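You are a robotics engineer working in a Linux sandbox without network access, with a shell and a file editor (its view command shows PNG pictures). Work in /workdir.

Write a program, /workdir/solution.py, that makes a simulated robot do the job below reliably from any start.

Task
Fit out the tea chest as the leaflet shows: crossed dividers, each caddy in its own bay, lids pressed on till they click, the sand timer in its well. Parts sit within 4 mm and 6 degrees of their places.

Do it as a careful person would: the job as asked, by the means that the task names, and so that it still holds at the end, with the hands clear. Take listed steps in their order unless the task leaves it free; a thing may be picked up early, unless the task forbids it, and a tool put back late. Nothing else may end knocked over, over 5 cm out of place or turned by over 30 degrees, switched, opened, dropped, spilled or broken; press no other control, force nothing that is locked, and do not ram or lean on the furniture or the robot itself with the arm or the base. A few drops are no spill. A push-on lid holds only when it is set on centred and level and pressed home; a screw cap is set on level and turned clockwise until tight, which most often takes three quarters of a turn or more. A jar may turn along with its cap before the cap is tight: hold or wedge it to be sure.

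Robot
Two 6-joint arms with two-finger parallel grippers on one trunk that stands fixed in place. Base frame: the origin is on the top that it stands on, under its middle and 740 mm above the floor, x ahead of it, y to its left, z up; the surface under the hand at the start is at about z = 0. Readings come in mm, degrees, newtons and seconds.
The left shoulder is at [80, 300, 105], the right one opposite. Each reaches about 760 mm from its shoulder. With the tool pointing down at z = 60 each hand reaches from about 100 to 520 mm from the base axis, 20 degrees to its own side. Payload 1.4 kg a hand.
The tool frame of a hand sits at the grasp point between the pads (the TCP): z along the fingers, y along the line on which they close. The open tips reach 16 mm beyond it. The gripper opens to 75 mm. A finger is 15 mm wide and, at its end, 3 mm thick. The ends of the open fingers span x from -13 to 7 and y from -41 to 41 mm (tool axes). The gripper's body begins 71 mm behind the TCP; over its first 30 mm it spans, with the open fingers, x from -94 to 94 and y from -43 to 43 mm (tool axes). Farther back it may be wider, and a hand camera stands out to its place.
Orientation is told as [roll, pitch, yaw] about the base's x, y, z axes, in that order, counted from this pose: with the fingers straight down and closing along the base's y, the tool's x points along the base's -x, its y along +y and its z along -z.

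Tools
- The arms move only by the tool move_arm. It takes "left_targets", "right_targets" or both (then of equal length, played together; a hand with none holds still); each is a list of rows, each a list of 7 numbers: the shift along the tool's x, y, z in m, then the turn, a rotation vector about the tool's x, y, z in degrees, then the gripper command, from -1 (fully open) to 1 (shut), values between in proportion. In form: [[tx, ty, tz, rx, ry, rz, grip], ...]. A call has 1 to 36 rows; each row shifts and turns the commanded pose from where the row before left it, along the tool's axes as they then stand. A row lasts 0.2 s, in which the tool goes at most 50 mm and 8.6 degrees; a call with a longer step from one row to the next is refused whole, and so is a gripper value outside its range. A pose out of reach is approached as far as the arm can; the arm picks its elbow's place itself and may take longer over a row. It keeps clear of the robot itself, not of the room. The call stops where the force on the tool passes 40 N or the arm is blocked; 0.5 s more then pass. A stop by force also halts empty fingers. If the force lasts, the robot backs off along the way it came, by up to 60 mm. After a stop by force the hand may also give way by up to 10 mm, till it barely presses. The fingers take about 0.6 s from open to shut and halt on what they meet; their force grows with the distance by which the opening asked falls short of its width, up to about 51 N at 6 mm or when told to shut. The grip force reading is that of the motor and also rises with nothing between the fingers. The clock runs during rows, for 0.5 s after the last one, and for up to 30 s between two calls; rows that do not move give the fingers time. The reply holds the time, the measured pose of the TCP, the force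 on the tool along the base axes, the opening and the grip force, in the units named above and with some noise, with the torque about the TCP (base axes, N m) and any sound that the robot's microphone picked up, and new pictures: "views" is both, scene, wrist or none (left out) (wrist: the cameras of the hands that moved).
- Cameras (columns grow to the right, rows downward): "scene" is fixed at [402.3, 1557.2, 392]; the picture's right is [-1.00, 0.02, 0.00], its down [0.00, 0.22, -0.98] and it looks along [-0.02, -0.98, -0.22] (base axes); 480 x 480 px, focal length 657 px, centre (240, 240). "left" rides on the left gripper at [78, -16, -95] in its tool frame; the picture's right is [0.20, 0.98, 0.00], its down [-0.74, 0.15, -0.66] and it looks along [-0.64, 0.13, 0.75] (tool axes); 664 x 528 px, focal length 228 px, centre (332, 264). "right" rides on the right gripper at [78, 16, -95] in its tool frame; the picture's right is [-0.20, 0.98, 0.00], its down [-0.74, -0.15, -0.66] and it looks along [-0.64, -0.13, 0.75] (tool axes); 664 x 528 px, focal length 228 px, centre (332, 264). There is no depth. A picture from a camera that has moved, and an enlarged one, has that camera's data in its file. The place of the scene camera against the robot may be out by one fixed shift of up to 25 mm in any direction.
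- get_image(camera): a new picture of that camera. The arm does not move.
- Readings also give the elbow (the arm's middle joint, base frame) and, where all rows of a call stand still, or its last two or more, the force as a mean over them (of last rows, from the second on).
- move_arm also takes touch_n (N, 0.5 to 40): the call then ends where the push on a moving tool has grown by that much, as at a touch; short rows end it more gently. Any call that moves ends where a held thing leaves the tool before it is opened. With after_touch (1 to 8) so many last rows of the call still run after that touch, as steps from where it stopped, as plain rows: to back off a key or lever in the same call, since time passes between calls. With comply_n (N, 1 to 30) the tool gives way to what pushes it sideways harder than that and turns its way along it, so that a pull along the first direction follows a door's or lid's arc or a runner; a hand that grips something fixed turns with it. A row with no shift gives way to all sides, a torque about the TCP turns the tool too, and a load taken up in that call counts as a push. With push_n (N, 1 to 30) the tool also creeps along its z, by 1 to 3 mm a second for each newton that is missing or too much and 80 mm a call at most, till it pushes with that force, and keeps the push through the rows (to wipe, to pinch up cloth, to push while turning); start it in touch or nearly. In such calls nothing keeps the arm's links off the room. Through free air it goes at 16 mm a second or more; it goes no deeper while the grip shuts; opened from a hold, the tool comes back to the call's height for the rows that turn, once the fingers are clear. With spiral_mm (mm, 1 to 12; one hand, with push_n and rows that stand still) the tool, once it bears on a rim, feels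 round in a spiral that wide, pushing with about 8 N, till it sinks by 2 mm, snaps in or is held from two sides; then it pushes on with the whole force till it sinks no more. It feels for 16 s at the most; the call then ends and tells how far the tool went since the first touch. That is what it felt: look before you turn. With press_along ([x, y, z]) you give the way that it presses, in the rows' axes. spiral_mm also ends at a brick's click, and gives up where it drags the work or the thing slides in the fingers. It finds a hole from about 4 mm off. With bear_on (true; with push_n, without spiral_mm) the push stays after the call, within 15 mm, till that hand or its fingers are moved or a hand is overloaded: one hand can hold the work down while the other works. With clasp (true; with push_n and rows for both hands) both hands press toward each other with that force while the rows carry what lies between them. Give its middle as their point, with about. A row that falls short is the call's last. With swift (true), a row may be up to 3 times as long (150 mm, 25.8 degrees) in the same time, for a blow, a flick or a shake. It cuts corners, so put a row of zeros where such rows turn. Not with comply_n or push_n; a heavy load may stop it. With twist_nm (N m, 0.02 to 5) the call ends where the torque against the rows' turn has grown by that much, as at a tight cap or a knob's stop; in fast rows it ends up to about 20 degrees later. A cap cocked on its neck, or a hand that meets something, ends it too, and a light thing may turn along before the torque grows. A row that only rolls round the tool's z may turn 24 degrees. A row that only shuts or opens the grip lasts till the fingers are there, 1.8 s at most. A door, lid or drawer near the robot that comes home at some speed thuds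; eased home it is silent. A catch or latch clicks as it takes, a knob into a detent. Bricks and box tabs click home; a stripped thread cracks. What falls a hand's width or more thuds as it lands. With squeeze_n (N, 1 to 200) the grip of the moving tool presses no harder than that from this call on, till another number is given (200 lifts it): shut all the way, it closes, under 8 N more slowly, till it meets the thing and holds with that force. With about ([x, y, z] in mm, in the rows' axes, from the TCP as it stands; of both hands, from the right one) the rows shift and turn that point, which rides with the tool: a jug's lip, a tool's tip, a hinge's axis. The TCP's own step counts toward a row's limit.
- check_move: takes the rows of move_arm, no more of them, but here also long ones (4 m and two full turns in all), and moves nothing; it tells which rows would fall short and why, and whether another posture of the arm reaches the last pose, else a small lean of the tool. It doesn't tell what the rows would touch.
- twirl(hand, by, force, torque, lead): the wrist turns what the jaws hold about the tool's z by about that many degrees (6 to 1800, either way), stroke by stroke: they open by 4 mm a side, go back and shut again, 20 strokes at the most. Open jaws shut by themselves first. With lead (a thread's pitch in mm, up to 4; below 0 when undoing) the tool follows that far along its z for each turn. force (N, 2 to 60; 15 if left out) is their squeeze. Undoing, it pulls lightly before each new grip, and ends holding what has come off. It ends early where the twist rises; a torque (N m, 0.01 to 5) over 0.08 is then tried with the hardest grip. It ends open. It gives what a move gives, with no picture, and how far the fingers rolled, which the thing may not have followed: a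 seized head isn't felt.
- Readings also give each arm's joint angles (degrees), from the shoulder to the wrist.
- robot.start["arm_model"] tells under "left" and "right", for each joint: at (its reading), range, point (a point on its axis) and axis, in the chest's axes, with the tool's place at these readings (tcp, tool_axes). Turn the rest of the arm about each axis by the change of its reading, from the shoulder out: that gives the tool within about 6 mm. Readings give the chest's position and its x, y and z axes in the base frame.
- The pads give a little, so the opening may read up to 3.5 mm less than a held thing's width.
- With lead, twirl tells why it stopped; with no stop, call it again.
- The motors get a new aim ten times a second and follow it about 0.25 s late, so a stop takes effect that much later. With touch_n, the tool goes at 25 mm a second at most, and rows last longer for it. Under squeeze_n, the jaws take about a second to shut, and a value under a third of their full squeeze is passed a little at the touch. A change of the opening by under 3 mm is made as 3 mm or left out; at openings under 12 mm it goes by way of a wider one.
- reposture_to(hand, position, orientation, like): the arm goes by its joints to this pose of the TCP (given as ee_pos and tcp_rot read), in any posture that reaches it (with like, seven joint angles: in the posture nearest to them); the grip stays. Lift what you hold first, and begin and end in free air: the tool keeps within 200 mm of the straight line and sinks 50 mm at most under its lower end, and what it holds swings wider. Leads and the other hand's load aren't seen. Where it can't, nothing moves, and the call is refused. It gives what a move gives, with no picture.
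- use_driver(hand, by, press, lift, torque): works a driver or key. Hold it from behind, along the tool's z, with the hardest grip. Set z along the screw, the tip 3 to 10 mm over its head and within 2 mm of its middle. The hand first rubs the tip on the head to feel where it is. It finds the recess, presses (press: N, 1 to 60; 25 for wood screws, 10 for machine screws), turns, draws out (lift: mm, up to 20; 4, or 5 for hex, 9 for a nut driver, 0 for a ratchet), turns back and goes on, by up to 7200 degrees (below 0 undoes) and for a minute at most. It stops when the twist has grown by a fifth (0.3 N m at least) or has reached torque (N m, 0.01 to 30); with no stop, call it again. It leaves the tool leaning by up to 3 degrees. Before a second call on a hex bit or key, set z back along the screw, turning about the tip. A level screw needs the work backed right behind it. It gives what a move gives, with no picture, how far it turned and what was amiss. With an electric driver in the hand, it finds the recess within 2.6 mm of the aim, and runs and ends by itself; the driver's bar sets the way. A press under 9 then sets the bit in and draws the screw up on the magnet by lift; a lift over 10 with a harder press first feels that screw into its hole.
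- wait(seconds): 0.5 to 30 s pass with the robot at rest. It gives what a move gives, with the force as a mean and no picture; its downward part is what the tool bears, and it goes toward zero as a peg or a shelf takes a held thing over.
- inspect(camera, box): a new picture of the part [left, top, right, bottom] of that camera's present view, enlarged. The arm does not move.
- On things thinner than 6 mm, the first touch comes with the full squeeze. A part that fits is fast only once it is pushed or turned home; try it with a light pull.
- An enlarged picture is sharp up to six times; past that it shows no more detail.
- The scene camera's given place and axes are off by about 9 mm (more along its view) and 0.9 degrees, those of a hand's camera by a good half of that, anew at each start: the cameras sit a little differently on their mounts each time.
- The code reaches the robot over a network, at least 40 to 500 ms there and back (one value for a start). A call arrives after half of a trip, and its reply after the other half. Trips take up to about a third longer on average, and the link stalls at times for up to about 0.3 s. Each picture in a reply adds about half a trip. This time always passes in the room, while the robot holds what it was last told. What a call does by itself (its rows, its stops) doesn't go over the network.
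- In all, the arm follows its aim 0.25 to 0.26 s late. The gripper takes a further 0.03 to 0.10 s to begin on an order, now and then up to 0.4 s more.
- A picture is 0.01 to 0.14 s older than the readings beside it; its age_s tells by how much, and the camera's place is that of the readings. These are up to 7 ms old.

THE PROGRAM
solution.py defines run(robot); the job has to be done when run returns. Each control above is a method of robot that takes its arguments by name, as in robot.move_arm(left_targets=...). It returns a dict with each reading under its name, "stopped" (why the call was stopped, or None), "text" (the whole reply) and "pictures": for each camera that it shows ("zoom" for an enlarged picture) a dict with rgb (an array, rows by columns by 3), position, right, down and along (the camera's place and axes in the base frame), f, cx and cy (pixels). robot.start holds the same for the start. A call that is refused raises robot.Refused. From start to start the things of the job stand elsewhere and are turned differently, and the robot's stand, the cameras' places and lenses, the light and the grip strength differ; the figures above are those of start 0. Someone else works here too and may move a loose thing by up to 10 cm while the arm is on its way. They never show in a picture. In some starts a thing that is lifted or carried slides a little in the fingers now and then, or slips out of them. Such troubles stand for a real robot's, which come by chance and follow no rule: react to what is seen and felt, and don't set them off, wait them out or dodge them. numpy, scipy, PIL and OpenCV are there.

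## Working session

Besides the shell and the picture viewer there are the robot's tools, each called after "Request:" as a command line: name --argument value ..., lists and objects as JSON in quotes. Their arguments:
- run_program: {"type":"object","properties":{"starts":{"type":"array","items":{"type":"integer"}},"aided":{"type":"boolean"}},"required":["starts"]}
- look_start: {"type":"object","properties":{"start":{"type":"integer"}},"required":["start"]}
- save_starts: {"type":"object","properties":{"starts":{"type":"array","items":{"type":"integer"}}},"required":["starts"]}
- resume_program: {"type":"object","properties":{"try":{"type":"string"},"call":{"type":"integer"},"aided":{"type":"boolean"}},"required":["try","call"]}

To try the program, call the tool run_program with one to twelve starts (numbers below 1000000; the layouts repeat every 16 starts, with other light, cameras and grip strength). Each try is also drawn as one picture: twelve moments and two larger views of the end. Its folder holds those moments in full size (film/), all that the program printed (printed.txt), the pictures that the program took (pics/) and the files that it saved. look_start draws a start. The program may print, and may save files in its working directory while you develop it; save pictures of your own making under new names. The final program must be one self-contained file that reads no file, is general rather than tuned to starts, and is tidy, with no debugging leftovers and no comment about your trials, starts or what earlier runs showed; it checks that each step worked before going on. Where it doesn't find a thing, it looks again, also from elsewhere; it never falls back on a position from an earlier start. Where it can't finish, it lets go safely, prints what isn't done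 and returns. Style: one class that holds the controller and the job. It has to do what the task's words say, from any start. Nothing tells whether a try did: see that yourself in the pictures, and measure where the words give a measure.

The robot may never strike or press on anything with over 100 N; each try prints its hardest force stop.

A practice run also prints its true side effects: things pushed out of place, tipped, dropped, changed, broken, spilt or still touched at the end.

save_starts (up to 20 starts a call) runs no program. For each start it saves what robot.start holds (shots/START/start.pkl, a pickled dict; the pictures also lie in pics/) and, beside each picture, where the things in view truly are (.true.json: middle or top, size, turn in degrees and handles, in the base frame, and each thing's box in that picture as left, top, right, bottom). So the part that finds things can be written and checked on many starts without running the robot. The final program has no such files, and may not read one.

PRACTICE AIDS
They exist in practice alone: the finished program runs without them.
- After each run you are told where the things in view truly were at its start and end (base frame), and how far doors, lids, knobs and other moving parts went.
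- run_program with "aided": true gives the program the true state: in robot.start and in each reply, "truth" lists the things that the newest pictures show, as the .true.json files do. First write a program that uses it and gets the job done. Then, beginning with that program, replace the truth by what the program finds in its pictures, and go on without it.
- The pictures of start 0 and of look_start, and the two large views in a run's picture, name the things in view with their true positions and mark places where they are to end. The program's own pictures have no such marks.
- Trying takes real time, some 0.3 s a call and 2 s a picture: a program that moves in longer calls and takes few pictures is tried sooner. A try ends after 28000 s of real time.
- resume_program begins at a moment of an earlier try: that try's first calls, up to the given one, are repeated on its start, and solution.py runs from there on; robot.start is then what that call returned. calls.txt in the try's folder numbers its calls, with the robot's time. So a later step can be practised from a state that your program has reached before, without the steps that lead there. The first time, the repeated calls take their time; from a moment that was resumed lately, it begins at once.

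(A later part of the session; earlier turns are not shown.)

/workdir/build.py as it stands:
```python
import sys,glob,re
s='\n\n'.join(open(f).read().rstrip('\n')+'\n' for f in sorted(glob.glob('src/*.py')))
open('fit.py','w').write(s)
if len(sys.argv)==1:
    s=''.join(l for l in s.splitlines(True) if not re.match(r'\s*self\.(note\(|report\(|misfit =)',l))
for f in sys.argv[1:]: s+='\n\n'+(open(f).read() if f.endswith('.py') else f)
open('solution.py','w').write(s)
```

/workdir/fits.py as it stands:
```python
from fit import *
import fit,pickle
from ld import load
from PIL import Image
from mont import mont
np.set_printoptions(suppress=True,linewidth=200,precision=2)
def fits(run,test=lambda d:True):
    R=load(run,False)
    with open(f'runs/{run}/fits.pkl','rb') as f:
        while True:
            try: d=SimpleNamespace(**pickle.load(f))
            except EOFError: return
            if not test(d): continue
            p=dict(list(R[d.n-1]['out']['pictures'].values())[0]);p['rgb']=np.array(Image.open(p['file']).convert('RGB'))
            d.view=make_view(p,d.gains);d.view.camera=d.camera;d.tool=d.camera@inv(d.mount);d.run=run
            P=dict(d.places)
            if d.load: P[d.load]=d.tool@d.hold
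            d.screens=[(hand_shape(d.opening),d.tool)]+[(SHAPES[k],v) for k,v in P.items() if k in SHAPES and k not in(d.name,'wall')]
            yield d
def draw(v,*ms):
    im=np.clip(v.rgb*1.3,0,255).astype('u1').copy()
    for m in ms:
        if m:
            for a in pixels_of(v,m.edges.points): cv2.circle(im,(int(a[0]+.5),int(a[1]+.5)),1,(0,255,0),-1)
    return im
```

```bash
cd /workdir && sed -n 480,900p src/d_fitter.py
```

```text
        view = self.look()
        for name in (*CADDIES, *LIDS, TIMER, "stand", "chest"):
            if name not in self.carriers and norm((self.places[name] - self.tool())[:2, 3]) < 220:
                found = self.fit_resting(view, name, self.places[name], 3)
                if found.share > 0.7 and found.quality < 0.55:
                    self.confirm(name, 4)

    def guesses(self, view, name, spot, depths=(0,)):
        """The likeliest poses of a thing whose patch of colour is seen towards a spot.

        Depths are relative. Once the work has begun, a part may lean, lie or rest on other things.
        """
        shape, screens = self.outline(name), self.screens(view, name)
        ray, leans = spot - view.camera[:3, 3], shape.leans if self.table else (0,)
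        poses = []
        for angle in leans:
            results = []
            for yaw in range(0, 360, 20 if angle % 180 else 360 if shape.drums else 15):
                pose = turn(Z, yaw) @ leaning(shape, angle)
                way = spot - moved(pose, [shape.patch])[0]
                pose = shift(*way - ray * way[Z] / ray[Z]) @ pose
                rises = np.outer(depths, ray)
                if len(leans) > 1:
                    rises = np.outer(range(0, 90, 17), ray / ray[Z])
                    rises = rises[self.gaps(moved(pose, shape.corners[::6]) + rises[:, None]).min(1) < 12]
                shifts = (table_shifts(0.5 * shape.radius, 1.5 * shape.band) + rises[:, None]).reshape(-1, 3)
                scores, share = colour_scores(view, shape, pose, shifts, screens)
                results.append((scores.max() * min(1, share / 0.6), shift(*shifts[scores.argmax()]) @ pose))
            results.sort(key=lambda result: -result[0])
            poses += [pose for score, pose in results[:2 if angle else 4] if score > 0.15]
        return poses

    def vacant(self, point):
        """Whether something could be there, given what is known to be elsewhere."""
        return self.gaps(point[None], DIVIDERS, table=False)[0] > 3 and norm(point - self.arm.foot[:3, 3]) < 885

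    def spots(self, name, view):
        """The patches of the thing's colour in a picture that known things do not explain."""
        shape, screens = self.outline(name), self.screens(view, name)
        if self.table:
            screens = [(other, pose) for other, pose in screens
                       if other.solids[0].colour in ("paper", "black") or alike_in_colour(shape, other)]
        return [spot for spot in blobs(view, shape) if (self.table or self.vacant(np.append(spot[:2], 10)))
                and in_sight(view, np.array([[*spot[:2], shape.height]]), screens)[0]]

    def suspects(self, name, views):
        """Poses at which the thing seems to be in these pictures, the likeliest first."""
        shape = self.outline(name)
        spots = sorted(((view, spot) for view in views for spot in self.spots(name, view)),
                       key=lambda pair: norm(pair[0].camera[:2, 3] - pair[1][:2]))
        tried, results = [], []
        for view, spot in spots:
            if sum(norm(spot - other) < shape.radius for other in tried) < 3:
                tried.append(spot)
                results += [self.fit_guess(view, name, pose) for pose in self.guesses(view, name, spot)]
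        for found in results:
            scores, shares = zip(*[colour_scores(view, shape, found.pose, table_shifts(4, 2),
                                                 self.screens(view, name)) for view in views])
            weights = np.square(shares)
            found.belief = found.quality * np.max(scores, 1) @ weights / (weights.sum() + 0.1)
        self.report(name, results)
        return [found.pose for found in sorted(results, key=lambda found: -found.belief)
                if found.belief > 0.08 and self.vacant(moved(found.pose, [shape.middle])[0])]

    def views_around(self, name):
        """Pictures from several sides of the area in which the thing was lost."""
        area = table_shifts(90, 30) + (*self.lost[name][:2, 3], 30)
        for _ in range(5):
            self.stand_off(self.viewpoint(name, area))
            yield self.look()

    def fallen_divider(self, name, views):
        """How well, and in what pose, all the pictures show a dropped divider's colour and edges."""
        shape, pitch, size = self.shapes[name], 4.0, (86, 86, 28)
        corner = np.append(self.lost[name][:2, 3] - 170, -2)
        cells = corner + pitch * np.argwhere(np.ones(size))
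        votes = []
        for view in views:
            shares = painted(view, name, pixels_of(view, cells).reshape(size[0], -1, 2)).ravel()
            seen = in_sight(view, cells, self.screens(view, name))
            votes.append(np.where(seen, np.minimum(5 * shares - 1.5, 1), -0.6))
        evidence = np.where(self.gaps(cells, table=False) < -2, -1, np.mean(votes, 0)).reshape(size)

        def rated(pose, doubt):
            fits = [self.fit_resting(view, name, pose, doubt) for view in views]
            shares = np.array([found.share for found in fits]) ** 2
            rating = [found.quality for found in fits] @ shares / (shares.sum() + 0.1)
            self.note('board', name, moved(pose, [shape.middle])[0], lean(pose), heading(pose), np.array([f.quality for f in fits]), rating)
            return rating, max(fits, key=lambda found: found.quality ** 3 * found.share).pose

        guesses = board_poses(evidence, corner, pitch, self.random)
        _, pose = max((rated(guess, 6) for guess in guesses), key=itemgetter(0))
        _, pose = rated(pose, 3)
        return max((rated(end, 2) for end in (pose, end_for_end(shape, pose))), key=itemgetter(0))

    def high_postures(self, swings, count):
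        """Random postures in which the hand is well above the things and clear of all."""
        low, high = np.clip(sorted(swings), *sorted(self.arm.inward * SWINGS))
        joints = self.random.uniform((low, -35, 35, 20, -25, -105), (high, 50, 130, 84, 25, 105), (count, 6))
        wrists = link_poses(joints * (0, 1, 1, 1, 1, 1))[4]
        joints = joints[(wrists[:, X, 3] > 80) & (self.lowest(tool_at(self.arm, joints)) > 125)]
        return joints[np.minimum(*self.clearance(joints, 75)) > 35]

    def viewpoint(self, name, points, worth=lambda cameras: 1):
        """A posture with a near, free and new sight of points of the thing; worth rates cameras for them."""
        arm, middle = self.arm, points.mean(0)
        joints = self.high_postures(bearing(middle - arm.foot[:3, 3]) + np.array([-45, 45]), 4000)
        cameras = tool_at(arm, joints) @ arm.mount
        sights = overlooked(cameras, points) * worth(cameras) + 1e-9
        scores = sights.mean(1) / np.maximum(norm(cameras[:, :3, 3] - middle, axis=1), 190)
        for camera in self.outlooks:
            scores *= np.clip(norm((cameras - camera)[:, :3, 3], axis=1) / 100, 0.5, 1)
        best = np.argsort(-scores)[:250]
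        shares = [np.average(in_sight(view, points, self.screens(view, name)), weights=weights)
                  for view, weights in zip(map(self.view_from, cameras[best]), sights[best])]
        index = best[self.choose(-scores[best] * (np.square(shares) + 0.01), tool_at(arm, joints[best])) or 0]
        self.outlooks.append(cameras[index])
        return joints[index]

    def examine(self, name, pose):
        """Looks closely whether the thing is about there and, if so, notes its place.

        Once things may have fallen, two sights have to agree.
        """
        shape = self.shapes[name]

        def worth(cameras):
            ends = (pose, end_for_end(shape, pose)) if shape.mark and self.table else ()
            return 0.5 + sum(mark_faces(shape, end, cameras)[:, None] for end in ends)

        for needed in (0.5, 0.5, 0.5, 0.0):
            self.stand_off(self.viewpoint(name, moved(pose, shape.corners[::5]), worth))
            view = self.look_at((name, pose), margin=30)
            spots = [moved(pose, [shape.patch])[0]]
            spots += [spot for spot in self.spots(name, view) if 12 < norm(spot - spots[0]) < 60][:2]
            guesses = [pose] + [guess for spot in spots for guess in self.guesses(view, name, spot)]
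            found = max((self.fit_guess(view, name, guess) for guess in guesses),
                        key=lambda found: found.merit * found.quality)
            before, now = moved(np.array([pose, found.pose]), [shape.middle])[:, 0]
            self.note('examine', name, found.quality, found.colour, found.share, lean(found.pose), now.round(), norm(now - before))
            possible = name in DIVIDERS or self.vacant(now)
            if found.quality < 0.7 or found.colour < 0.12 or found.share < 0.25 or not possible:
                break
            pose, verdict = found.pose, 1.0
            if self.table:
                verdict = right_way_up(view, shape, pose, self.screens(view, name))
                self.note('verdict', verdict)
            if abs(verdict) >= needed and (not self.table or norm(now - before) < 10):
                self.set_place(name, levelled(end_for_end(shape, pose), 7) if verdict < 0 else pose)
                return
        self.dismissed.append((shape, pose[:2, 3]))

    def find(self, name, views):
        """Examines the places where the lost thing may be, going by hints and by the pictures."""
        if name in DIVIDERS:
            rating, pose = self.fallen_divider(name, list(self.views_around(name)))
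            if rating > 0.68:
                self.examine(name, pose)
            return
        if name in self.hints:
            self.examine(name, self.hints.pop(name))
        enough = len(self.dismissed) + 3
        for pose in self.suspects(name, views) if name in self.lost else ():
            refusals = sum(shape is self.shapes[name] and norm(spot - pose[:2, 3]) < 30
                           for shape, spot in self.dismissed)
            if name in self.lost and refusals < 2 and len(self.dismissed) < enough:
                self.examine(name, pose)

    def hunt(self, views=()):
        """Looks at ever new parts of the table till all lost things are found."""
        arm = self.arm
        cells = table_shifts(780, 30) + (*arm.foot[:2, 3], 10)
        cells = cells[(cells[:, X] > -120) & (norm(cells - arm.foot[:3, 3], axis=1) < 790) & (self.gaps(cells) > 5)]
        odds = np.exp(-norm(cells - {**self.lost, **self.places}["chest"][:3, 3], axis=1) / 150)
        for name in self.lost.keys() & self.hints:
            odds += 20 * np.exp(-norm(cells[:, :2] - self.lost[name][:2, 3], axis=1) / 60)
        for count in range(36):
            if count % 12 == 0:
                self.dismissed, self.outlooks = [], []
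            for name in [name for name in self.lost if name not in self.carriers]:
                self.find(name, views)
            if not self.lost:
                return
            for view in views:
                seen = in_sight(view, cells, self.screens(view, None))
                odds *= 1 - overlooked(view.camera, cells) * np.where(seen, 0.95, 0.2)
            postures = self.high_postures(arm.inward * SWINGS, 2000)
            gains = [overlooked(camera, cells) @ odds for camera in tool_at(arm, postures) @ arm.mount]
            self.stand_off(postures[np.argmax(gains)])
            views = [self.look()]
        raise Defeat("not found: " + ", ".join(self.lost))

    # ------------------------------------------------------------------------ getting to know the table

    def look_out(self, swing):
        """Takes a picture from high up; the table shows the camera's colours, the fingers its mount."""
        arm = self.arm
        self.swing(LOOKOUT + (swing * arm.inward, 0, 0, 0, 0, 0))
        picture = self.snap()
        arm.gains = table_gains(picture) if arm.gains is None else arm.gains
        view = self.look(picture)
        fingers = match(view, view.hand, self.tool(), view.camera, (5, 5, 5, 0.4, 0.4, 0.4), [])
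        view.mount = inv(fingers.pose) @ view.camera
        arm.views.append(view)
        return view

    def spot_chest(self, swings):
        """Looks out in these directions for the chest, at any distance and lean."""
        arm = self.arm
        for view in map(self.look_out, swings):
            for spot in blobs(view, self.shapes["chest"]):
                for pose in self.guesses(view, "chest", spot, depths=(-0.15, 0, 0.15)):
                    pivot = along_ray(view, moved(pose, [self.shapes["chest"].middle])[0])
                    arm.sights.append(self.fit(view, "chest", pose, pivot, (25, 4, 4, 4, 4, 4)))
        arm.sights = sorted(filter(convincing, arm.sights),
                            key=lambda found: found.merit * found.quality * found.share)[-1:]
        arm.mount = arm.mount @ to_pose(np.median([to_step(inv(arm.mount) @ view.mount) for view in arm.views], 0))
        self.swing(LOOKOUT)

    def choose_arm(self):
        """Finds the chest and takes the arm on its side."""
        for self.arm in self.arms:
            self.swing(LOOKOUT)
        for swings in ((0, 25, 50), (-12, 12, 37), (-25, 62, 75)):
            for self.arm in self.arms:
                self.spot_chest(swings)
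            sights = [found for arm in self.arms for found in arm.sights]
            if sights:
                self.arm = self.arms[int(max(sights, key=lambda found: found.merit).pose[Y, 3] < 0)]
                if self.arm.sights:
                    return
        raise Defeat("not found: chest")

    def calibrate(self):
        """Finds the arm's errors that make all sights of the chest agree on one level pose."""
        arm = self.arm
        newest = arm.sights[-1]
        newest.seen = inv(newest.view.camera) @ newest.pose @ newest.anchor
        doubt = 100 * to_step(inv(newest.seen) @ to_pose(np.diag(CAMERA_DOUBT) / 100) @ newest.seen)
        newest.root = np.linalg.cholesky(inv(2 * inv(newest.firmness) + doubt.T @ doubt)).T
        joints, ways, seen, anchors, roots = map(np.array, zip(*[
            (found.view.joints, found.view.way, found.seen, found.anchor, found.root) for found in arm.sights]))
        chest = shift(z=-newest.pose[Z, 3]) @ levelled(newest.pose, 90)
        home = (arm.foot @ link_poses(arm.home)[-1])[:3, 3]

        def misfits(values):
            arm.errors = USUAL_ERRORS + ERROR_SPREAD * values[3:].reshape(-1, 6)
            self.places["chest"] = chest @ shift(*10 * values[:2]) @ turn(Z, values[2])
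            measured = tool_at(arm, joints, ways) @ arm.mount @ seen
            steps = (roots @ to_step(inv(measured) @ self.places["chest"] @ anchors)[..., None])[..., 0]
            steps /= (1 + (steps ** 2).sum(1, keepdims=True) / 20) ** 0.25
            self.misfit = norm(steps, axis=1)
            return np.r_[steps.ravel(), values[3:], (tool_at(arm, arm.home)[:3, 3] - home) / (1, 1, 3)]

        start = np.r_[0, 0, 0, ((arm.errors - USUAL_ERRORS) / ERROR_SPREAD).ravel()]
        misfits(least_squares(misfits, start, max_nfev=60).x)
        for view in arm.views:
            view.camera = tool_at(arm, view.joints, view.way) @ arm.mount

    def sight_chest(self, view):
        found = self.fit(view, "chest", self.places["chest"], view.camera, (5, 5, 5, 1.5, 1.5, 1.5))
        if convincing(found):
            self.arm.sights.append(found)
            self.calibrate()

    def chest_viewpoints(self, count):
        """Postures that see the chest, as unlike each other as can be."""
        arm, middle = self.arm, moved(self.places["chest"], [self.shapes["chest"].middle])[0]
        joints = self.high_postures(bearing(middle - arm.foot[:3, 3]) + np.array([-40, 40]), 6000)
        x, y, z = moved(inv(tool_at(arm, joints) @ arm.mount), [middle])[:, 0].T
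        joints = joints[(abs(x) < 0.6 * z) & (abs(y / z + 0.5) < 0.2) & (z > 150) & (z < 300)]
        chosen = [arm.joints]
        for _ in range(min(count, len(joints))):
            apart = norm((joints[:, None] - chosen) / (40, 25, 30, 25, 25, 70), axis=2)
            chosen.append(joints[apart.min(1).argmax()])
        return sorted(chosen[1:], key=lambda posture: posture[5])

    def spot_leaflet(self):
        """Notes where the leaflet stands, so that the arm keeps off it and off all behind it."""
        arm, chest = self.arm, self.places["chest"][:2, 3]
        direction = bearing(chest - arm.foot[:2, 3])
        views = sorted(arm.views, key=lambda view: abs(view.joints[0] - direction))[:3]
        pose, score = find_leaflet(views, chest, direction)
        if score < 0.15:
            views = [self.look_out(direction * arm.inward + aside) for aside in (-35, 0, 35)]
            pose, score = find_leaflet(views, chest, direction)
        self.note('leaflet', score)
        if score >= 0.15:
            self.places["leaflet"] = self.places["wall"] = pose

    def survey(self):
        """Chooses the arm, learns its errors and finds the things."""
        self.choose_arm()
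        arm = self.arm
        self.shapes["robot"], self.places["robot"] = robot_shape(arm.inward), np.eye(4)
        self.calibrate()
        for swing in (-25, 75, 100):
            self.look_out(swing)
        for view in arm.views:
            if view is not arm.sights[0].view:
                self.sight_chest(view)
        self.spot_leaflet()
        for posture in self.chest_viewpoints(8):
            self.stand_off(posture)
            arm.views.append(self.look())
            self.sight_chest(arm.views[-1])
        self.hunt(arm.views)
        self.table = ConvexHull([pose[:2, 3] for pose in (arm.foot, *self.places.values())])

    # ------------------------------------------------------------------------ planning

    def kind_of(self, name, pose):
        """How the part is handled from that pose. A divider is taken by its faces wherever it can be."""
        if name in CADDIES and name in self.done:
            return TURNING
        if name in DIVIDERS and self.pick_strain(name, pose, HANDLING[name]).min() < 50:
            return HANDLING[name]
        return (RIGHTING if fallen(pose) else HANDLING)[name]

    def strain(self, tools, gap, spared):
        """How awkward tool poses are for the arm; over 100 where they cannot be taken."""
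        joints = joints_at(self.arm, tools)
        free = room(self.arm, joints - (0, 0, 0, 9, 0, 0))
        costs = (0.01 * abs(joints[..., 5]) + 0.03 * abs(joints[..., 4]) + 0.2 * np.maximum(10 - free, 0)
                 + np.maximum(overbend(self.arm, joints) + 10, 0) ** 2 / 40
                 + np.maximum(18 - slack(self.arm, joints), 0) ** 2 / 12)
        costs[free < 0] += 1000
        if (free >= 0).any():
            fingers, body = self.clearance(joints[free >= 0], gap, spared)
            costs[free >= 0] += (np.maximum(5 - fingers, 0) + 0.2 * np.maximum(25 - body, 0)
                                 + 100 * ((fingers < -1) | (body < 4)))
        return costs

    def pick_strain(self, name, pose, kind=None):
        """The strain of taking the part from that pose, for each of its grasps."""
        kind = kind or self.kind_of(name, pose)
        tools = pose @ kind.grasps
        stages = np.array([tools @ shift(z=-35), tools, shift(z=16) @ tools])
        return self.strain(stages, kind.gap, [name]).max(0) + kind.dislike

    def put_strain(self, name, tools, kind):
        return self.strain(np.array([tools, shift(z=kind.rise + 16) @ tools]), kind.width + 3, [name]).max(0)

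    def seatings(self, name):
        """For each of the part's grasps: the least strain of seating it, and the tool's pose for that."""
        kind, (base, seat) = HANDLING[name], SEATS[name]
        tools = self.places[base] @ seat @ kind.grasps
        costs = self.put_strain(name, tools, kind) + 100 * (abs(kind.tilt) > kind.steepest)
        alike = np.arange(len(costs)).reshape(-1, len(kind.turns), kind.headings // len(kind.turns))
        best = np.take_along_axis(alike, costs[alike].argmin(1)[:, None], 1)
        best = np.broadcast_to(best, alike.shape).ravel()
        return costs[best], tools[best]

    def whims(self, name, count):
        """Random costs that make the choice of a grasp vary after setbacks."""
        return self.random.uniform(0, 3 * self.setbacks[name], count)

    def choose(self, costs, *stops):
        """The cheapest option whose stops (a tool pose for each option) the hand reaches, or None."""
        return next((index for index in np.argsort(costs)[:30]
                     if costs[index] < 100 and all(self.reaches(tools[index]) for tools in stops)), None)

    def free_spots(self):
        """Spots on the table with room for a part, the handiest first, and their costs."""
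        foot, sides = self.arm.foot[:3, 3] * (1, 1, 0), self.table.equations
        spots = table_shifts(640, 20) + foot
        spots = spots[(spots[:, :2] @ sides[:, :2].T + sides[:, 2] < 0).all(1)]
        free = self.gaps(spots + (0, 0, 10), table=False)
        costs = (0.4 * (80 - free) + 0.015 * norm(spots - self.tool()[:3, 3], axis=1)
                 + 0.03 * abs(norm(spots - foot, axis=1) - 380) + 1000 * (free < 45))
        return spots[np.argsort(costs)], np.sort(costs)

    def resting_place(self):
        """A free place on the table for the load, from which it can be taken again and seated.

        What cannot be stood up yet is laid with its top towards the arm.
        """
        arm, name, foot = self.arm, self.load, self.arm.foot[:3, 3]
        shape, (base, seat), sides = self.shapes[name], SEATS[name], len(HANDLING[name].turns)
        goal, seating, (spots, spot_costs) = self.places[base] @ seat, self.seatings(name)[0], self.free_spots()
        for angle in self.kind.leans:
            attitude = leaning(shape, angle) @ turn(Z, 90 - bearing(self.hold[Y, :3]))
            poses = shift(*spots.T)[:, None] @ turn(Z, np.arange(0, 360, 15)) @ attitude
            usable = np.flatnonzero((room(arm, joints_at(arm, poses @ inv(self.hold))) > 5).any(1))[:60:3]
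            poses = poses[usable].reshape(-1, 4, 4)
            facing = turn(Z, -bearing(poses[:, :3, 3] - foot)) @ poses
            twist = wrapped(sides * (heading(facing) - heading(goal) + bearing(goal[:3, 3] - foot))) / sides
            costs = (spot_costs[usable].repeat(24) + self.put_strain(name, poses @ inv(self.hold), self.kind)
                     + (20 * facing[:, X, Z] if angle else 0.04 * abs(twist)))
            order = np.argsort(costs)[:20]
            if not angle:
                costs[order] += [min(50, (self.pick_strain(name, pose) + seating).min()) / 2
                                 for pose in poses[order]]
            best = self.choose(costs[order], poses[order] @ inv(self.hold))
            if best is not None:
                self.note('rest', angle, poses[order[best]][:2, 3], costs[order[best]])
                return poses[order[best]]
        raise Setback(f"there is no room to put the {name} down")

    def perch(self):
        """A caddy, and a place on its top for the flat divider in hand that leaves its faces free."""
        name, seating = self.load, self.seatings(self.load)[0]
        yaw, aside = grid(range(0, 360, 15), (-15, 15))
        seats = shift(z=77) @ turn(Z, yaw) @ turn(X, -90 * np.sign(self.hold[Z, Y])) @ shift(aside, 0, -12)
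        poses = np.concatenate([self.places[caddy] @ seats for caddy in CADDIES])
        costs = (self.put_strain(name, poses @ inv(self.hold), self.kind)
                 + (self.pick_strain(name, poses[:, None], HANDLING[name]) + seating).min(1))
        outlines = np.split(moved(poses, self.shapes[name].edges[:, :3]), len(CADDIES))
        free = [self.gaps(points, [caddy]).min(1) for points, caddy in zip(outlines, CADDIES)]
        index = self.choose(costs + 5 * np.maximum(20 - np.concatenate(free), 0), poses @ inv(self.hold))
        if index is None:
            raise Setback(f"there is no room to put the {name} down")
        self.note('perch', CADDIES[index // len(seats)], costs[index])
        return CADDIES[index // len(seats)], seats[index % len(seats)]

    # ------------------------------------------------------------------------ handling

    def check_grip(self):
        if abs(self.opening() - self.kind.width - 0.5) > 4.5:
            raise Missing(self.load)
```

```bash
cd /workdir && sed -n 900,1313p src/d_fitter.py
```

```text
    def measure_hold(self, doubt, view=None):
        """Measures how the load sits in the fingers, where it may have slid. Tells whether it is seen."""
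        self.check_grip()
        tool, name = self.tool(), self.load
        view = view or self.look_at((name, tool @ self.hold))

        def fit(slide, swing, doubt):
            pivot = tool @ shift(z=8)
            pose = shift(z=-slide) @ pivot @ turn(Y, swing) @ shift(z=-8) @ self.hold
            return self.fit(view, name, pose, pivot, doubt * np.array([1, 0.3, 1, 0.5, 2, 0.4]))

        found = fit(0, 0, doubt)
        if found.quality < 0.8:
            wider = max((fit(slide, swing, 4) for slide, swing in product((0, 7, 14), (0, -20, 20))),
                        key=lambda other: other.quality)
            found = wider if wider.quality > found.quality + 0.05 else found
        if found.quality > 0.62:
            self.hold = inv(tool) @ found.pose
        return found.quality > 0.62

    def visit(self, name, grasp):
        """Looks at the part from above the way to that grasp. Tells whether it is in sight."""
        self.stand_off(self.way_up(self.posture(self.places[name] @ grasp @ shift(z=-35)))[-1])
        return self.confirm(self.undermost(name), 4)

    def read_label(self, name, doubt):
        """Turns a caddy's pose, off by about doubt, so that its label is at the front, if that is seen."""
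        odds = np.where(abs(wrapped(np.arange(360))) <= doubt, 1.0, 0.002)
        for _ in range(5):
            ends = np.add.outer(self.random.choice(360, 20, p=odds / odds.sum()), LABEL_ENDS).ravel()
            ends = wall_frames(self.places[name], ends) @ shift(z=48)
            self.stand_off(self.viewpoint(name, ends[:, :3, 3], partial(squareness, ends)))
            if self.confirm(self.undermost(name), 4):
                view = self.look_at((name, self.places[name]))
                seen = self.confirm(name, 2, view)
                steps = label_steps(view, self.places[name], self.screens(view, name))
                self.note('label', name, steps.max(), (steps >= 0).sum(), self.err(name, self.places[name] @ turn(Z, steps.argmax())))
                if seen and steps.max() > 0.3:
                    self.set_place(name, self.places[name] @ turn(Z, steps.argmax()))
                    return True
                odds[steps >= 0] *= 0.01
        return False

    def grip(self, name, grasp):
        """Closes in on the part, measuring its place at each stage, and shuts the fingers on it."""
        kind = self.kind = self.kind_of(name, self.places[name])
        self.visit(name, grasp)
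        self.review()
        self.arm.gap = kind.gap
        self.travel(self.posture(self.places[name] @ grasp @ shift(z=-35)))
        self.confirm(self.undermost(name), 2.5)
        self.glide(self.places[name] @ grasp @ shift(z=-28))
        if not self.confirm(name, 1.5):
            raise Missing(name)
        self.glide(self.places[name] @ grasp @ shift(z=-3), pace=5, touch_n=6)
        self.confirm(name, 1)
        self.glide(self.places[name] @ grasp, pace=5, touch_n=6)
        miss = to_step(inv(self.places[name] @ grasp) @ self.tool())
        if norm(miss[:3]) > 5:
            raise Setback(f"the fingers do not get round the {name}")
        self.set_gap(0, squeeze_n=kind.squeeze)
        self.note('closed', self.opening(), miss)

    def pick(self, name, grasp):
        """Grips the part, lifts it clear and measures how it is held."""
        self.grip(name, grasp)
        sunk = boxed(moved(inv(self.places["chest"]), [self.places[name][:3, 3]])[:, :2],
                     self.shapes["chest"].corners[:, :2], 0)[0]
        self.hints[name] = self.places[name]
        self.carriers.pop(name, None)
        self.load, self.hold = name, inv(self.tool()) @ self.places.pop(name)
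        self.hold[Y, 3] -= (self.hold @ grasp)[Y, 3]
        self.check_grip()
        if sunk and self.kind.rise:
            self.draw_out(SEATS[name][0], self.kind.rise + 16)
        else:
            self.lift(16)
        self.measure_hold(1.5)

    def draw_in(self, name):
        """Slides a far lid nearer with the fingers laid on its knob. Tells whether there was a way."""
        place = self.places[name]
        length = norm((place - self.arm.foot)[:2, 3]) - 620
        tools = place @ STROKES
        ahead = turn(Z, bearing(tools[:, :3, Z]))
        pulls = ahead @ shift(-np.linspace(0, length, 24))[:, None] @ inv(ahead)
        free = self.gaps((pulls @ place)[..., :3, 3] + (0, 0, 8), [name], table=False).min(0)
        costs = (self.strain(pulls[::3] @ tools, 0, [name]).max(0) + 100 * (free < 28)
                 + 0.3 * np.maximum(45 - free, 0) + 0.3 * (122 - lean(tools)))
        index = self.choose(costs, tools) if length > 15 else None
        if index is None:
            return False
        self.note('draw', name, length, costs[index], lean(tools[index]), joints_at(self.arm, tools[index]))
        self.drag(name, STROKES[index], pulls[:, index])
        return True

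    def roll_clear(self, name):
        """Rolls or slides a lying part a little, towards where it is easier to take."""
        place, shape, radius = self.places[name], self.shapes[name], RIGHTING[name].width / 2
        along, reach, crest = (X, 30, 3) if name in DIVIDERS else (Z, shape.height / 2 - 12, radius)
        axis = moved(place, [shape.middle]) + np.outer((-reach, 0, reach), place[:3, along])

        def hindrance(way):
            return (sum(self.pick_strain(name, shift(*times * way) @ place).min() for times in (1.5, 4))
                    - 10 * self.gaps(axis + way, [name], table=False).min())

        way = min(radius * turn(Z, bearing(place[:3, along]) + np.arange(0, 360, 90))[:, :3, X], key=hindrance)
        tools = (shift(*(axis - 0.4 * way + (0, 0, crest)).T)[:, None] @ TOUCHES).reshape(-1, 4, 4)
        pulls = shift(*np.linspace(0, 2.4 * way, 20).T)
        costs = self.strain(np.array([shift(z=30), *pulls[::19]])[:, None] @ tools, 0, [name]).max(0)
        index = self.choose(costs + 0.1 * (180 - lean(tools)) + np.repeat((2, 0, 2), len(TOUCHES)), tools)
        if index is None:
            raise Setback(f"the fallen {name} is out of reach")
        self.note('roll', name, way, costs[index], lean(tools[index]))
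        self.drag(name, inv(place) @ tools[index], pulls)

    def drag(self, name, stroke, pulls):
        """Lays the shut fingers on the part and draws it along under them."""
        self.visit(name, stroke)
        self.review()
        self.arm.gap = 0
        self.travel(self.posture(shift(z=30) @ self.places[name] @ stroke))
        self.confirm(name, 2.5)
        self.glide(shift(z=12) @ self.places[name] @ stroke)
        self.confirm(name, 1.5)
        self.glide(shift(z=7) @ self.places[name] @ stroke)
        self.glide(shift(z=-8) @ self.places[name] @ stroke, pace=1.5, touch_n=3)
        self.push(2, [self.tool()] * 6)
        start = self.tool()
        self.note('touched', to_step(inv(self.places[name]) @ start @ inv(stroke)))
        self.push(2, pulls @ start)
        self.places[name] = shift(*(self.tool() - start)[:2, 3]) @ self.places[name]
        self.lift(25)
        self.confirm(name, 4)

    def let_go(self, name):
        """Opens the fingers just enough and draws them back."""
        self.set_gap(min(75, self.opening() + (6 if name in CADDIES else 14)))
        self.glide(shift(z=15) @ self.tool() @ shift(z=-20), pace=7)

    def release(self):
        name, self.load = self.load, None
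        self.places[name] = levelled(self.tool() @ self.hold)
        self.let_go(name)

    def set_down(self):
        """Puts a divider in its stand or, if held flat, on a caddy; any other load on the table."""
        if self.load not in DIVIDERS:
            pose = self.resting_place()
            self.travel(self.posture(shift(z=15) @ pose @ inv(self.hold)))
            self.lower(pose)
        elif self.kind is HANDLING[self.load]:
            self.insert("stand", IN_STAND[self.load], 12)
        else:
            caddy, seat = self.perch()
            self.travel(self.posture(shift(z=25) @ self.places[caddy] @ seat @ inv(self.hold)))
            self.confirm(caddy, 3)
            self.lower(self.places[caddy] @ seat)
        self.release()

    def lower(self, pose):
        """Lowers the load towards that pose till it touches."""
        if self.measure_hold(1.5):
            self.glide(shift(z=8) @ pose @ inv(self.hold))
        self.glide(shift(z=-12) @ pose @ inv(self.hold), pace=2.5, touch_n=4)

    def insert(self, base, seat, rise):
        """Lines the load up over a seat on the base and lowers it by rise into it."""
        name, hover = self.load, self.kind.hover
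        seats = seat @ self.kind.turns
        seat = seats[self.put_strain(name, self.places[base] @ seats @ inv(self.hold), self.kind).argmin()]

        def above(gap):
            return self.places[base] @ seat @ shift(z=rise + gap) @ inv(self.hold)

        self.travel(self.posture(above(hover)))
        self.confirm(base, 3)
        self.hints[name] = self.places[base] @ seat
        for _ in range(7):
            if not self.measure_hold(1.5):
                raise Setback(f"the {name} is not seen in the fingers")
            if self.clearance(self.posture(above(-rise)), self.kind.width, [name])[1] < 0:
                raise Setback(f"the {name} has slid too far in the fingers")
            self.note('hover', name, to_step(inv(self.places[base] @ seat) @ self.tool() @ self.hold), self.clearance(self.posture(above(-rise)), self.kind.width, [name])[1])
            self.glide(above(hover - 3))
            self.glide(above(8))
            view = self.look_at((name, self.tool() @ self.hold), (name, self.places[base] @ seat), margin=22)
            self.measure_hold(0.8, view)
            self.confirm(base, 1.2, view)
            self.glide(above(4.5))
            self.glide(above(2))
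            goal = self.places[base] @ seat
            if self.enter(goal, rise) and self.sink(goal, rise) and (name not in LIDS or self.press_home()):
                return
            self.draw_out(base, rise + hover - self.height_over(goal))
        raise Setback(f"the {name} does not go in")

    def height_over(self, goal):
        self.check_grip()
        return (inv(goal) @ self.tool() @ self.hold)[Z, 3]

    def wiggle(self, goal, force, radius):
        """Bears down while the load goes round a small circle over its goal."""
        angles = 1.3 * np.arange(8) + self.random.uniform(0, 6.3)
        radii = radius * np.array([0, 0, 1, 1, 1, 1, 1, 0])
        circle = shift(radii * np.cos(angles), radii * np.sin(angles), self.height_over(goal))
        self.push(force, goal @ circle @ turn(Z, 0.8 * radii * np.sin(0.6 * angles)) @ inv(self.hold))
        self.note('  wiggle', force, to_step(inv(goal) @ self.tool() @ self.hold))

    def enter(self, goal, rise):
        """Feels for the mouth of the seat and tells whether the load has dipped into it."""
        for radius in (0.6, 0.8, 1.1, 1.4):
            self.wiggle(goal, 2.5, radius)
            if self.height_over(goal) < max(rise - 6, 4):
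                return True
        return False

    def sink(self, goal, rise):
        """Lowers the load the rest of the way. A divider is kept level, or it would wedge."""
        for force in (3, 5, 8, 11):
            if self.height_over(goal) > 3 and self.load in DIVIDERS:
                seen = self.measure_hold(1.5)
                ends = moved(inv(goal) @ self.tool() @ self.hold, [(-DIVIDER_END, 0, 0), (DIVIDER_END, 0, 0)])
                if not seen or ends[:, Z].max() > rise - 2.5:
                    return False
                self.glide(goal @ shift(z=self.height_over(goal)) @ inv(self.hold))
            if self.height_over(goal) > 4:
                self.glide(goal @ shift(z=-3) @ inv(self.hold), pace=3, touch_n=5)
            if self.height_over(goal) > 3:
                self.wiggle(goal, force, 0.6)
        self.note('down', to_step(inv(goal) @ self.tool() @ self.hold))
        return self.height_over(goal) < 4.5

    def draw_out(self, base, height):
        """Lifts the load out of its seat. If the base comes along, both are put back."""
        low = self.tool()
        self.lift(height)
        found = self.fit_resting(self.look_at((base, self.places[base])), base, self.places[base], 2.5)
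        if found.share > 0.15 and found.quality < 0.55:
            self.glide(low, pace=3, touch_n=12)
            self.release()
            raise Missing(base)

    def press_home(self):
        """Presses the held lid on, ever harder, and tells whether it has clicked."""
        start = self.tool()
        for force in range(6, 31, 4):
            self.push(force, [shift(z=(self.tool() - start)[Z, 3]) @ start] * 6)
            if self.load in self.clicked:
                break
        self.note('pressed', force, self.clicked)
        self.lift(force / 4)
        return self.load in self.clicked

    def offset(self, name):
        """The shift and the turn of the part from its seat."""
        base, seat = SEATS[name]
        misses = to_step(inv(self.places[base] @ seat @ HANDLING[name].turns) @ self.places[name])
        return misses[abs(misses[:, 5]).argmin()]

    def sits(self, name):
        """Whether the part is seen to be in its seat; a lid has to have clicked there."""
        if name in LIDS:
            return name in self.clicked
        if norm(self.offset(name)[:3]) > 20:
            return False
        view = self.look_at((name, self.places[name]), ("chest", self.places["chest"]))
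        self.confirm("chest", 2, view)
        self.confirm(name, 2, view)
        miss = self.offset(name)
        self.note('sits', name, miss)
        return norm(miss[:2]) < 5 and abs(miss[Z]) < 3 and (name not in DIVIDERS or abs(miss[5]) < 4)

    def stand_up(self, name):
        """Turns a fallen part as far towards upright as one grasp can, and looks how it then rests."""
        place, grasps = self.places[name], RIGHTING[name].grasps
        index = self.choose(self.pick_strain(name, place) + 8 * abs((place @ grasps)[:, Z, Y]), place @ grasps)
        if index is None:
            self.roll_clear(name)
            return
        self.note('stand up', name, wrapped(bearing(place[:3, Z]) - bearing((place - self.arm.foot)[:3, 3])), lean(place), RIGHTING[name].tilt[index], RIGHTING[name].height[index], self.pick_strain(name, self.places[name])[index])
        self.pick(name, grasps[index])
        self.set_down()
        self.lose(name)

    def carry(self, name):
        """Takes the part to its seat or, where one grasp cannot do that, to a handier place."""
        kind, place = HANDLING[name], self.places[name]
        if len(kind.turns) > 2:
            self.places[name] = place @ turn(Z, bearing((place - self.arm.foot)[:3, 3]) - heading(place))
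        known = name not in CADDIES or self.read_label(name, 180)
        tools = self.places[name] @ kind.grasps
        costs = self.pick_strain(name, self.places[name]) + self.whims(name, len(tools))
        seating, seated_tools = self.seatings(name)
        both = costs + seating + 100 * (costs + seating > costs.min() + seating.min() + 12)
        direct = self.choose(both, tools, seated_tools) if known else None
        index = self.choose(costs, tools) if direct is None else direct
        if name in LIDS and (index is None or costs[index] > 20) and self.draw_in(name):
            return
        if index is None:
            raise Setback(f"the {name} is out of reach")
        self.note('plan', name, direct, costs[index], seating[index], kind.tilt[index])
        self.pick(name, kind.grasps[index])
        if direct is None:
            self.set_down()
        else:
            self.insert(*SEATS[name], kind.rise)
            self.release()

    # ------------------------------------------------------------------------ the whole job

    def lose(self, name):
        """Notes that a thing has to be looked for, together with all that it rests in."""
        if name == self.load:
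            self.lost[name], self.load = self.tool() @ self.hold, None
            self.set_gap(min(75, self.kind.width + 8))
        else:
            name = self.undermost(name)
            self.hints[name] = self.places[name]
            self.forget(name)

    def fit_part(self, name):
        """Takes the part one stage nearer to its seat and tells whether it sits there."""
        if self.kind_of(name, self.places[name]) is RIGHTING[name]:
            self.stand_up(name)
            return False
        if not self.sits(name):
            self.carry(name)
            if not self.sits(name):
                return False
        self.done.add(name)
        self.carriers[name], seat = SEATS[name]
        if name in LIDS:
            self.places[name] = self.places[self.carriers[name]] @ seat
        return True

    def face_front(self, name):
        """Tells whether a seated caddy can stay as it is; else turns it, by its lid if it has one."""
        for _ in range(2):
            seen = self.read_label(name, 15)
            self.note('twist', name, self.offset(name)[5], self.twist(name))
            if not seen or abs(self.offset(name)[5]) < 3.2:
                return True
        twist, top = np.clip(self.offset(name)[5], -40, 40), (name, *self.riders(name))[-1]
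        place, kind = self.places[top], self.kind_of(top, self.places[top])
        fingers, _ = self.clearance(joints_at(self.arm, place @ kind.grasps), kind.gap, [name, top])
        costs = self.pick_strain(top, place) + np.maximum(12 - fingers, 0)
        index = self.choose(costs + self.whims(name, len(costs)), place @ kind.grasps)
        if index is None:
            raise Setback(f"the {name} cannot be turned")
        self.note('turn', top, fingers[index], kind.tilt[index])
        self.grip(top, kind.grasps[index])
        self.glide(shift(z=1) @ self.places[top] @ turn(Z, -twist) @ inv(self.places[top]) @ self.tool())
        self.set_place(name, self.places[name] @ turn(Z, -twist))
        self.let_go(top)
        return False

    def persevere(self, attempt, names, rounds):
        """Makes the attempt on each part, the handiest first, and again after setbacks, till all have worked."""
        left, trouble = list(names), Setback("a part does not sit as it should")
        for _ in range(rounds):
            name = left[0]
            try:
                self.hunt()
                if self.load:
                    self.set_down()
                name = min(left, key=lambda part: self.pick_strain(part, self.places[part]).min()
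                           + 5 * self.setbacks[part])
                if attempt(name):
                    left.remove(name)
            except Setback as setback:
                self.note('TROUBLE', repr(setback))
                trouble = setback
                self.setbacks[name] += 1
                if isinstance(setback, Missing):
                    self.lose(setback.name)
            if not left:
                return
        raise trouble

    def withdraw(self):
        """Puts down what the hand still holds, if need be right where it is, and takes the hand clear."""
        self.places, self.lost = {**self.lost, **self.places}, {}
        with suppress(Setback, self.robot.Refused):
            if self.load:
                self.set_down()
        with suppress(Setback, self.robot.Refused):
            if self.load:
                self.glide(shift(z=-self.lowest(self.tool()) - 8) @ self.tool(), pace=4, touch_n=4)
                self.release()
            self.travel(LOOKOUT)

    def run(self):
        try:
            self.survey()
            for names in (DIVIDERS[:1], DIVIDERS[1:], CADDIES, LIDS, (TIMER,)):
                self.persevere(self.fit_part, names, 12 + 3 * len(names))
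                if names in (CADDIES, LIDS):
                    with suppress(Setback):
                        self.persevere(self.face_front, CADDIES, 11)
        except Exception as trouble:  # whatever stops the job, the hand still has to let go safely
            self.note('STOP', __import__('traceback').format_exc()[-700:])
            print(f"Stopped: {trouble}.")
        for name in SEATS:
            if name not in self.done:
                print(f"Not done: the {name} is not fitted.")
            elif name in CADDIES and abs(self.offset(name)[5]) > 6:
                print(f"Not done: the label of the {name} does not face the front.")
        self.withdraw()


def run(robot):
    TeaChestFitter(robot).run()
```

```bash
cd /workdir && cat dev.py x10.py; cat lg fl
```

```text
import pickle, time
class Rec:
    def __init__(s,robot):
        s.r=robot;s.start=robot.start;s.Refused=robot.Refused;s.f=open('rec.pkl','wb');s.n=0;s.tag=None
        s.put('start',{},robot.start)
    def put(s,name,k,o):
        o=dict(o);o['pictures']={c:{a:b for a,b in p.items() if a!='rgb'} for c,p in o.get('pictures',{}).items()}
        pickle.dump(dict(n=s.n,name=name,args=k,out=o,tag=s.tag),s.f);s.f.flush();s.n+=1
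    def __getattr__(s,name):
        def f(**k):
            o=getattr(s.r,name)(**k);s.put(name,k,o);return o
        return f
np.set_printoptions(suppress=True,linewidth=200,precision=2)
def true_places(T):
    out={};lids=0
    for t in T:
        n=t['name'];P=shift(*t['centre'][:2],t['foot_top_z'][0])@turn(Z,t['yaw'])
        k={'tea chest':'chest','divider stand':'stand','caddy lid':'lid','tea caddy':'caddy'}.get(n,n)
        if k=='chest':P=P@shift(-22.5)
        if k=='stand':P=P@turn(Z,90)
        out.setdefault(k,[]).append(P)
    return out
class Dev(TeaChestFitter):
    def __init__(s,robot):
        super().__init__(robot);s.logf=open('log.txt','w');s.fitf=open('fits.pkl','wb');s.t0=time.process_time()
    def note(s,*a):
        print(f'[{s.robot.n} {time.process_time()-s.t0:.0f}s]',*[f'{x:.2f}' if isinstance(x,(float,np.floating)) else x for x in a],file=s.logf,flush=True)
    def err(s,name,P):
        k='lid' if name in LIDS else 'caddy' if name in CADDIES else name
        c=true_places(s.robot.truths).get(k)
        if not c: return None
        T=min(c,key=lambda T:norm(T[:3,3]-P[:3,3]));return np.r_[P[:3,3]-T[:3,3],wrapped(heading(P)-heading(T))].round(1)
    def twist(s,name):
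        return s.offset(name)[5]-s.err(name,s.places[name])[3]+s.err('chest',s.places['chest'])[3]
    def report(s,name,R):
        R=sorted(R,key=lambda f:-f.belief);E=[s.err(name,f.pose) for f in R]
        bad=[(f,e) for f,e in zip(R,E) if e is None or norm(e[:2])>20 or(not s.shapes[name].drums and abs(e[3])>10)]
        R and s.note('find',name,len(R),*[f'| b{f.belief:.2f} q{f.quality:.2f} c{f.colour:.2f} {e}' for f,e in list(zip(R,E))[:1]+bad[:1]])
    verbose=False
    def fit(s,view,name,pose,pivot,spread):
        f=super().fit(view,name,pose,pivot,spread)
        if s.verbose:
            pickle.dump(dict(n=getattr(view,'n',s.robot.n),name=name,pose=pose,pivot=pivot,spread=spread,camera=view.camera,mount=s.arm.mount,gains=s.arm.gains,opening=s.opening(),places=s.places,load=s.load,hold=s.hold,out=f.pose,quality=f.quality,arm=s.arm.name),s.fitf);s.fitf.flush()
            s.note(' fit',name,f'q{f.quality:.2f} c{f.colour:.2f} sh{f.share:.2f}',to_step(inv(pivot)@f.pose@inv(pose)@pivot).round(1))
            if not hasattr(view,'im'): view.im=np.clip(view.rgb*1.4,0,255).astype('u1')[...,::-1].copy();view.n=s.robot.n
            if f.share:
                for a in pixels_of(view,f.edges.points): cv2.circle(view.im,(int(a[0]+.5),int(a[1]+.5)),1,(0,255,0) if name!=s.load else (255,0,255),-1)
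            cv2.imwrite(f'o{view.n:04d}.jpg',view.im)
        return f
    def send(s,aims,**k):
        r=super().send(aims,**k)
        x={a:b for a,b in s.reply.items() if a not in s.robot.start and 'mean force' not in a and 'joints allow' not in a and 'stopped' not in a and 'stops so far' not in a}
        if x or (s.reply['stopped'] and 'as much as was asked' not in s.reply['stopped']): s.note('REPLY',s.reply['stopped'],x)
        return r
    def reaches(s,tool):
        r=super().reaches(tool)
        if not r: s.note('unreachable',joints_at(s.arm,tool).round())
        return r
    def survey(s):
        super().survey();s.verbose=True
        s.note('misfit',s.misfit);s.note('errors',*s.arm.errors);s.note('chest',s.err('chest',s.places['chest']),'leaflet',s.err('leaflet',s.places['leaflet']))
class Rec2(Rec):
    truths=()
    def put(s,name,k,o):
        T=list(o.get('truth',[]));s.truths=T+[t for t in s.truths if not any(t['name']==u['name'] and norm(np.subtract(t['centre'],u['centre'])[:2])<25 for u in T)];super().put(name,k,o)
def run(robot):
    import traceback
    d=Dev(Rec2(robot))
    try: d.run()
    except Exception as e: d.note('CRASH',traceback.format_exc()[-700:])
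    d.note('END',len(d.done),d.reply['clock'])
class Drop(Dev):
    """Development only: lets go of a divider on the way, to practise the recovery."""
    def send(s,aims,**k):
        if s.load and len(aims)>12 and not k and s.budget.get(s.load,0)>0 and s.kind is HANDLING[s.load]:
            s.budget[s.load]-=1;n=int(s.rng.uniform(.15,.8)*len(aims))
            s.arm.gap=min(75,s.opening()+8);rows=rows_for(s.arm,aims[:min(n+2,36)]);key=list(rows)[0]
            for r in rows[key][:-2]: r[6]=1
            s.reply=s.robot.move_arm(**rows);s.arm.aim=s.arm.joints=read_joints(s.arm,s.reply);s.arm.gap=0
            s.note('DROP',s.load,s.tool()[:3,3]);return False
        return super().send(aims,**k)
    def hunt(s,views=()):
        if s.lost and s.table and COLLECT:
            name=list(s.lost)[0];P=s.lost[name]
            s.stand_off(s.viewpoint(name,np.array([[*P[:2,3],10.]]),lambda c:1))
            v=s.look()
            st={k:v for k,v in vars(s).items() if k not in('robot','logf','fitf','rng','budget','shapes','kind')}
            for a in s.arms: a.views=a.views[:1];a.sights=[]
            pickle.dump(st,open('state.pkl','wb'));s.note('STATE at',s.robot.n-1)
            T=[t for t in s.robot.truths if t['name']==name][0];print(name,{k:T[k] for k in('centre','tilt','yaw','foot_top_z')},s.robot.n-1)
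            V=[v]
            for _ in range(3):
                s.stand_off(s.viewpoint(name,np.array([T['centre']]),lambda c:1));V+=[s.look(),s.look_at((name,shift(*T['centre'])@turn(Z,T['yaw'])@shift(z=-21)),margin=30)]
            pickle.dump((name,T,V),open('views.pkl','wb'))
            raise SystemExit
        super().hunt(views)
    def persevere(s,attempt,names,rounds):
        if names is CADDIES or not any(s.budget.values()) and set(s.budget)<=s.done: raise SystemExit
        super().persevere(attempt,names,rounds)
    def examine(s,name,pose):
        super().examine(name,pose)
        if name in DIVIDERS: s.note('TRUTH',[{k:T[k] for k in('centre','tilt','yaw')} for T in s.robot.truths if T['name']==name][:1])
def run(robot):
    import traceback
    d=Drop(Rec2(robot));d.rng=np.random.default_rng(int(robot.start['left_ee_pos'][0]*10+robot.start['pictures']['left']['rgb'].sum()));d.budget={DIVIDERS[d.rng.integers(2)]:1}
    try: d.run()
    except SystemExit: pass
    except Exception as e: d.note('CRASH',traceback.format_exc()[-700:])
    d.note('END',len(d.done),d.reply['clock'])

def resume(robot,src):
    import traceback
    d=Drop(Rec2(robot));vars(d).update(pickle.load(open(f'/workdir/runs/{src}/state.pkl','rb')));d.shapes['robot']=robot_shape(d.arm.inward);d.budget={list(d.lost)[0]:0};d.survey=lambda:None;d.t0=time.process_time()
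    p=d.persevere;d.persevere=lambda a,n,r:None if set(n)<=d.done else p(a,n,r)
    try: d.run()
    except SystemExit: pass
    d.note('END',len(d.done),d.reply['clock'])
#!/bin/bash
for d in runs/$1*; do echo "== $d"; grep -E "${2:-TROUBLE|CRASH|END|REPLY|rest|Error|Setback}" $d/log.txt | grep -v "'snap'" | cut -c1-${3:-170}; done
#!/bin/bash
./lg $1 "TROUBLE|CRASH|END|rest|Error|DROP|stand up|DEFEAT|roll|REPLY" 100 | grep -v thud | uniq -f2 | sed 's/TROUBLE //; s/ is not where it was//; s/ [0-9]*s\]/]/; s/\.[0-9]*\([] ]\)/\1/g; s/  */ /g' | awk '/DROP/{print $1,$2,$3; getline; if ($0 !~ /Missing/) print; next} {print}'
```

```bash
cd /workdir && cat t17.py && cat slips.py && ls runs | tail -30 && python build.py dev.py
```

```text
from fits import *
import glob,time,sys
for d in sorted(glob.glob('runs/'+sys.argv[1]+'*')):
    n,T,V=pickle.load(open(d+'/views.pkl','rb'));st=pickle.load(open(d+'/state.pkl','rb'))
    s=TeaChestFitter(SimpleNamespace(start=load(d[5:],False)[0]['out']));vars(s).update(st);s.shapes['robot']=robot_shape(s.arm.inward)
    L=[];s.note=lambda *a:L.append(a)
    t=time.time();P=s.fallen_divider(n,[V[k] for k in(0,1,3,5)])[1]
    print(d[9:],n[:4],T['tilt'],T['yaw'],'->',moved(P,[SHAPES[n].middle])[0]-T['centre'],round(lean(P)),round(heading(P)),np.array([a[-1] for a in L]),max(L,key=lambda a:a[-1])[-2],round(time.time()-t))
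import sys,glob,numpy as np
from ld import load
for d in sorted(sum([glob.glob(f'runs/{p}*') for p in sys.argv[1:]],[])):
    try: R=load(d[5:],False)
    except Exception: continue
    for i,(a,b) in enumerate(zip(R,R[1:])):
        if b['name']!='move_arm': continue
        h='left' if 'left_targets' in b['args'] else 'right'
        P=[r for r in R[:i+1] if r['name']=='move_arm' and h+'_targets' in r['args']]
        if not P: continue
        a=P[-1]
        if a['args'][h+'_targets'][-1][6]==1 and a['out'][h+'_opening']>4 and b['out'][h+'_opening']<a['out'][h+'_opening']-3.5:
            T=[t for r in R[i+1:i+14] for t in r['out'].get('truth',[])];T0=[t for r in R[:i] for t in r['out'].get('truth',[])]
            new={(t['name'][-5:],*map(int,t['centre']),t['tilt']) for t in T if all(np.linalg.norm(np.subtract(t['centre'],u['centre']))>3 for u in T0)}
            print(d[5:],b['n'],len(b['args'][h+'_targets']),a['out'][h+'_opening'],np.int_(a['out'][h+'_ee_pos']),np.int_(b['out'][h+'_ee_pos']),list(new)[:2])
038_start215
038_start217
038_start218
038_start219
039_start300
039_start301
039_start302
039_start303
039_start304
039_start305
040_start303
041_start303
042_start303
043_start220
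043_start221
043_start222
043_start223
043_start226
043_start227
044_start0
044_start1
044_start10
044_start12
044_start13
044_start3
044_start4
044_start5
044_start6
044_start8
045_start5
```

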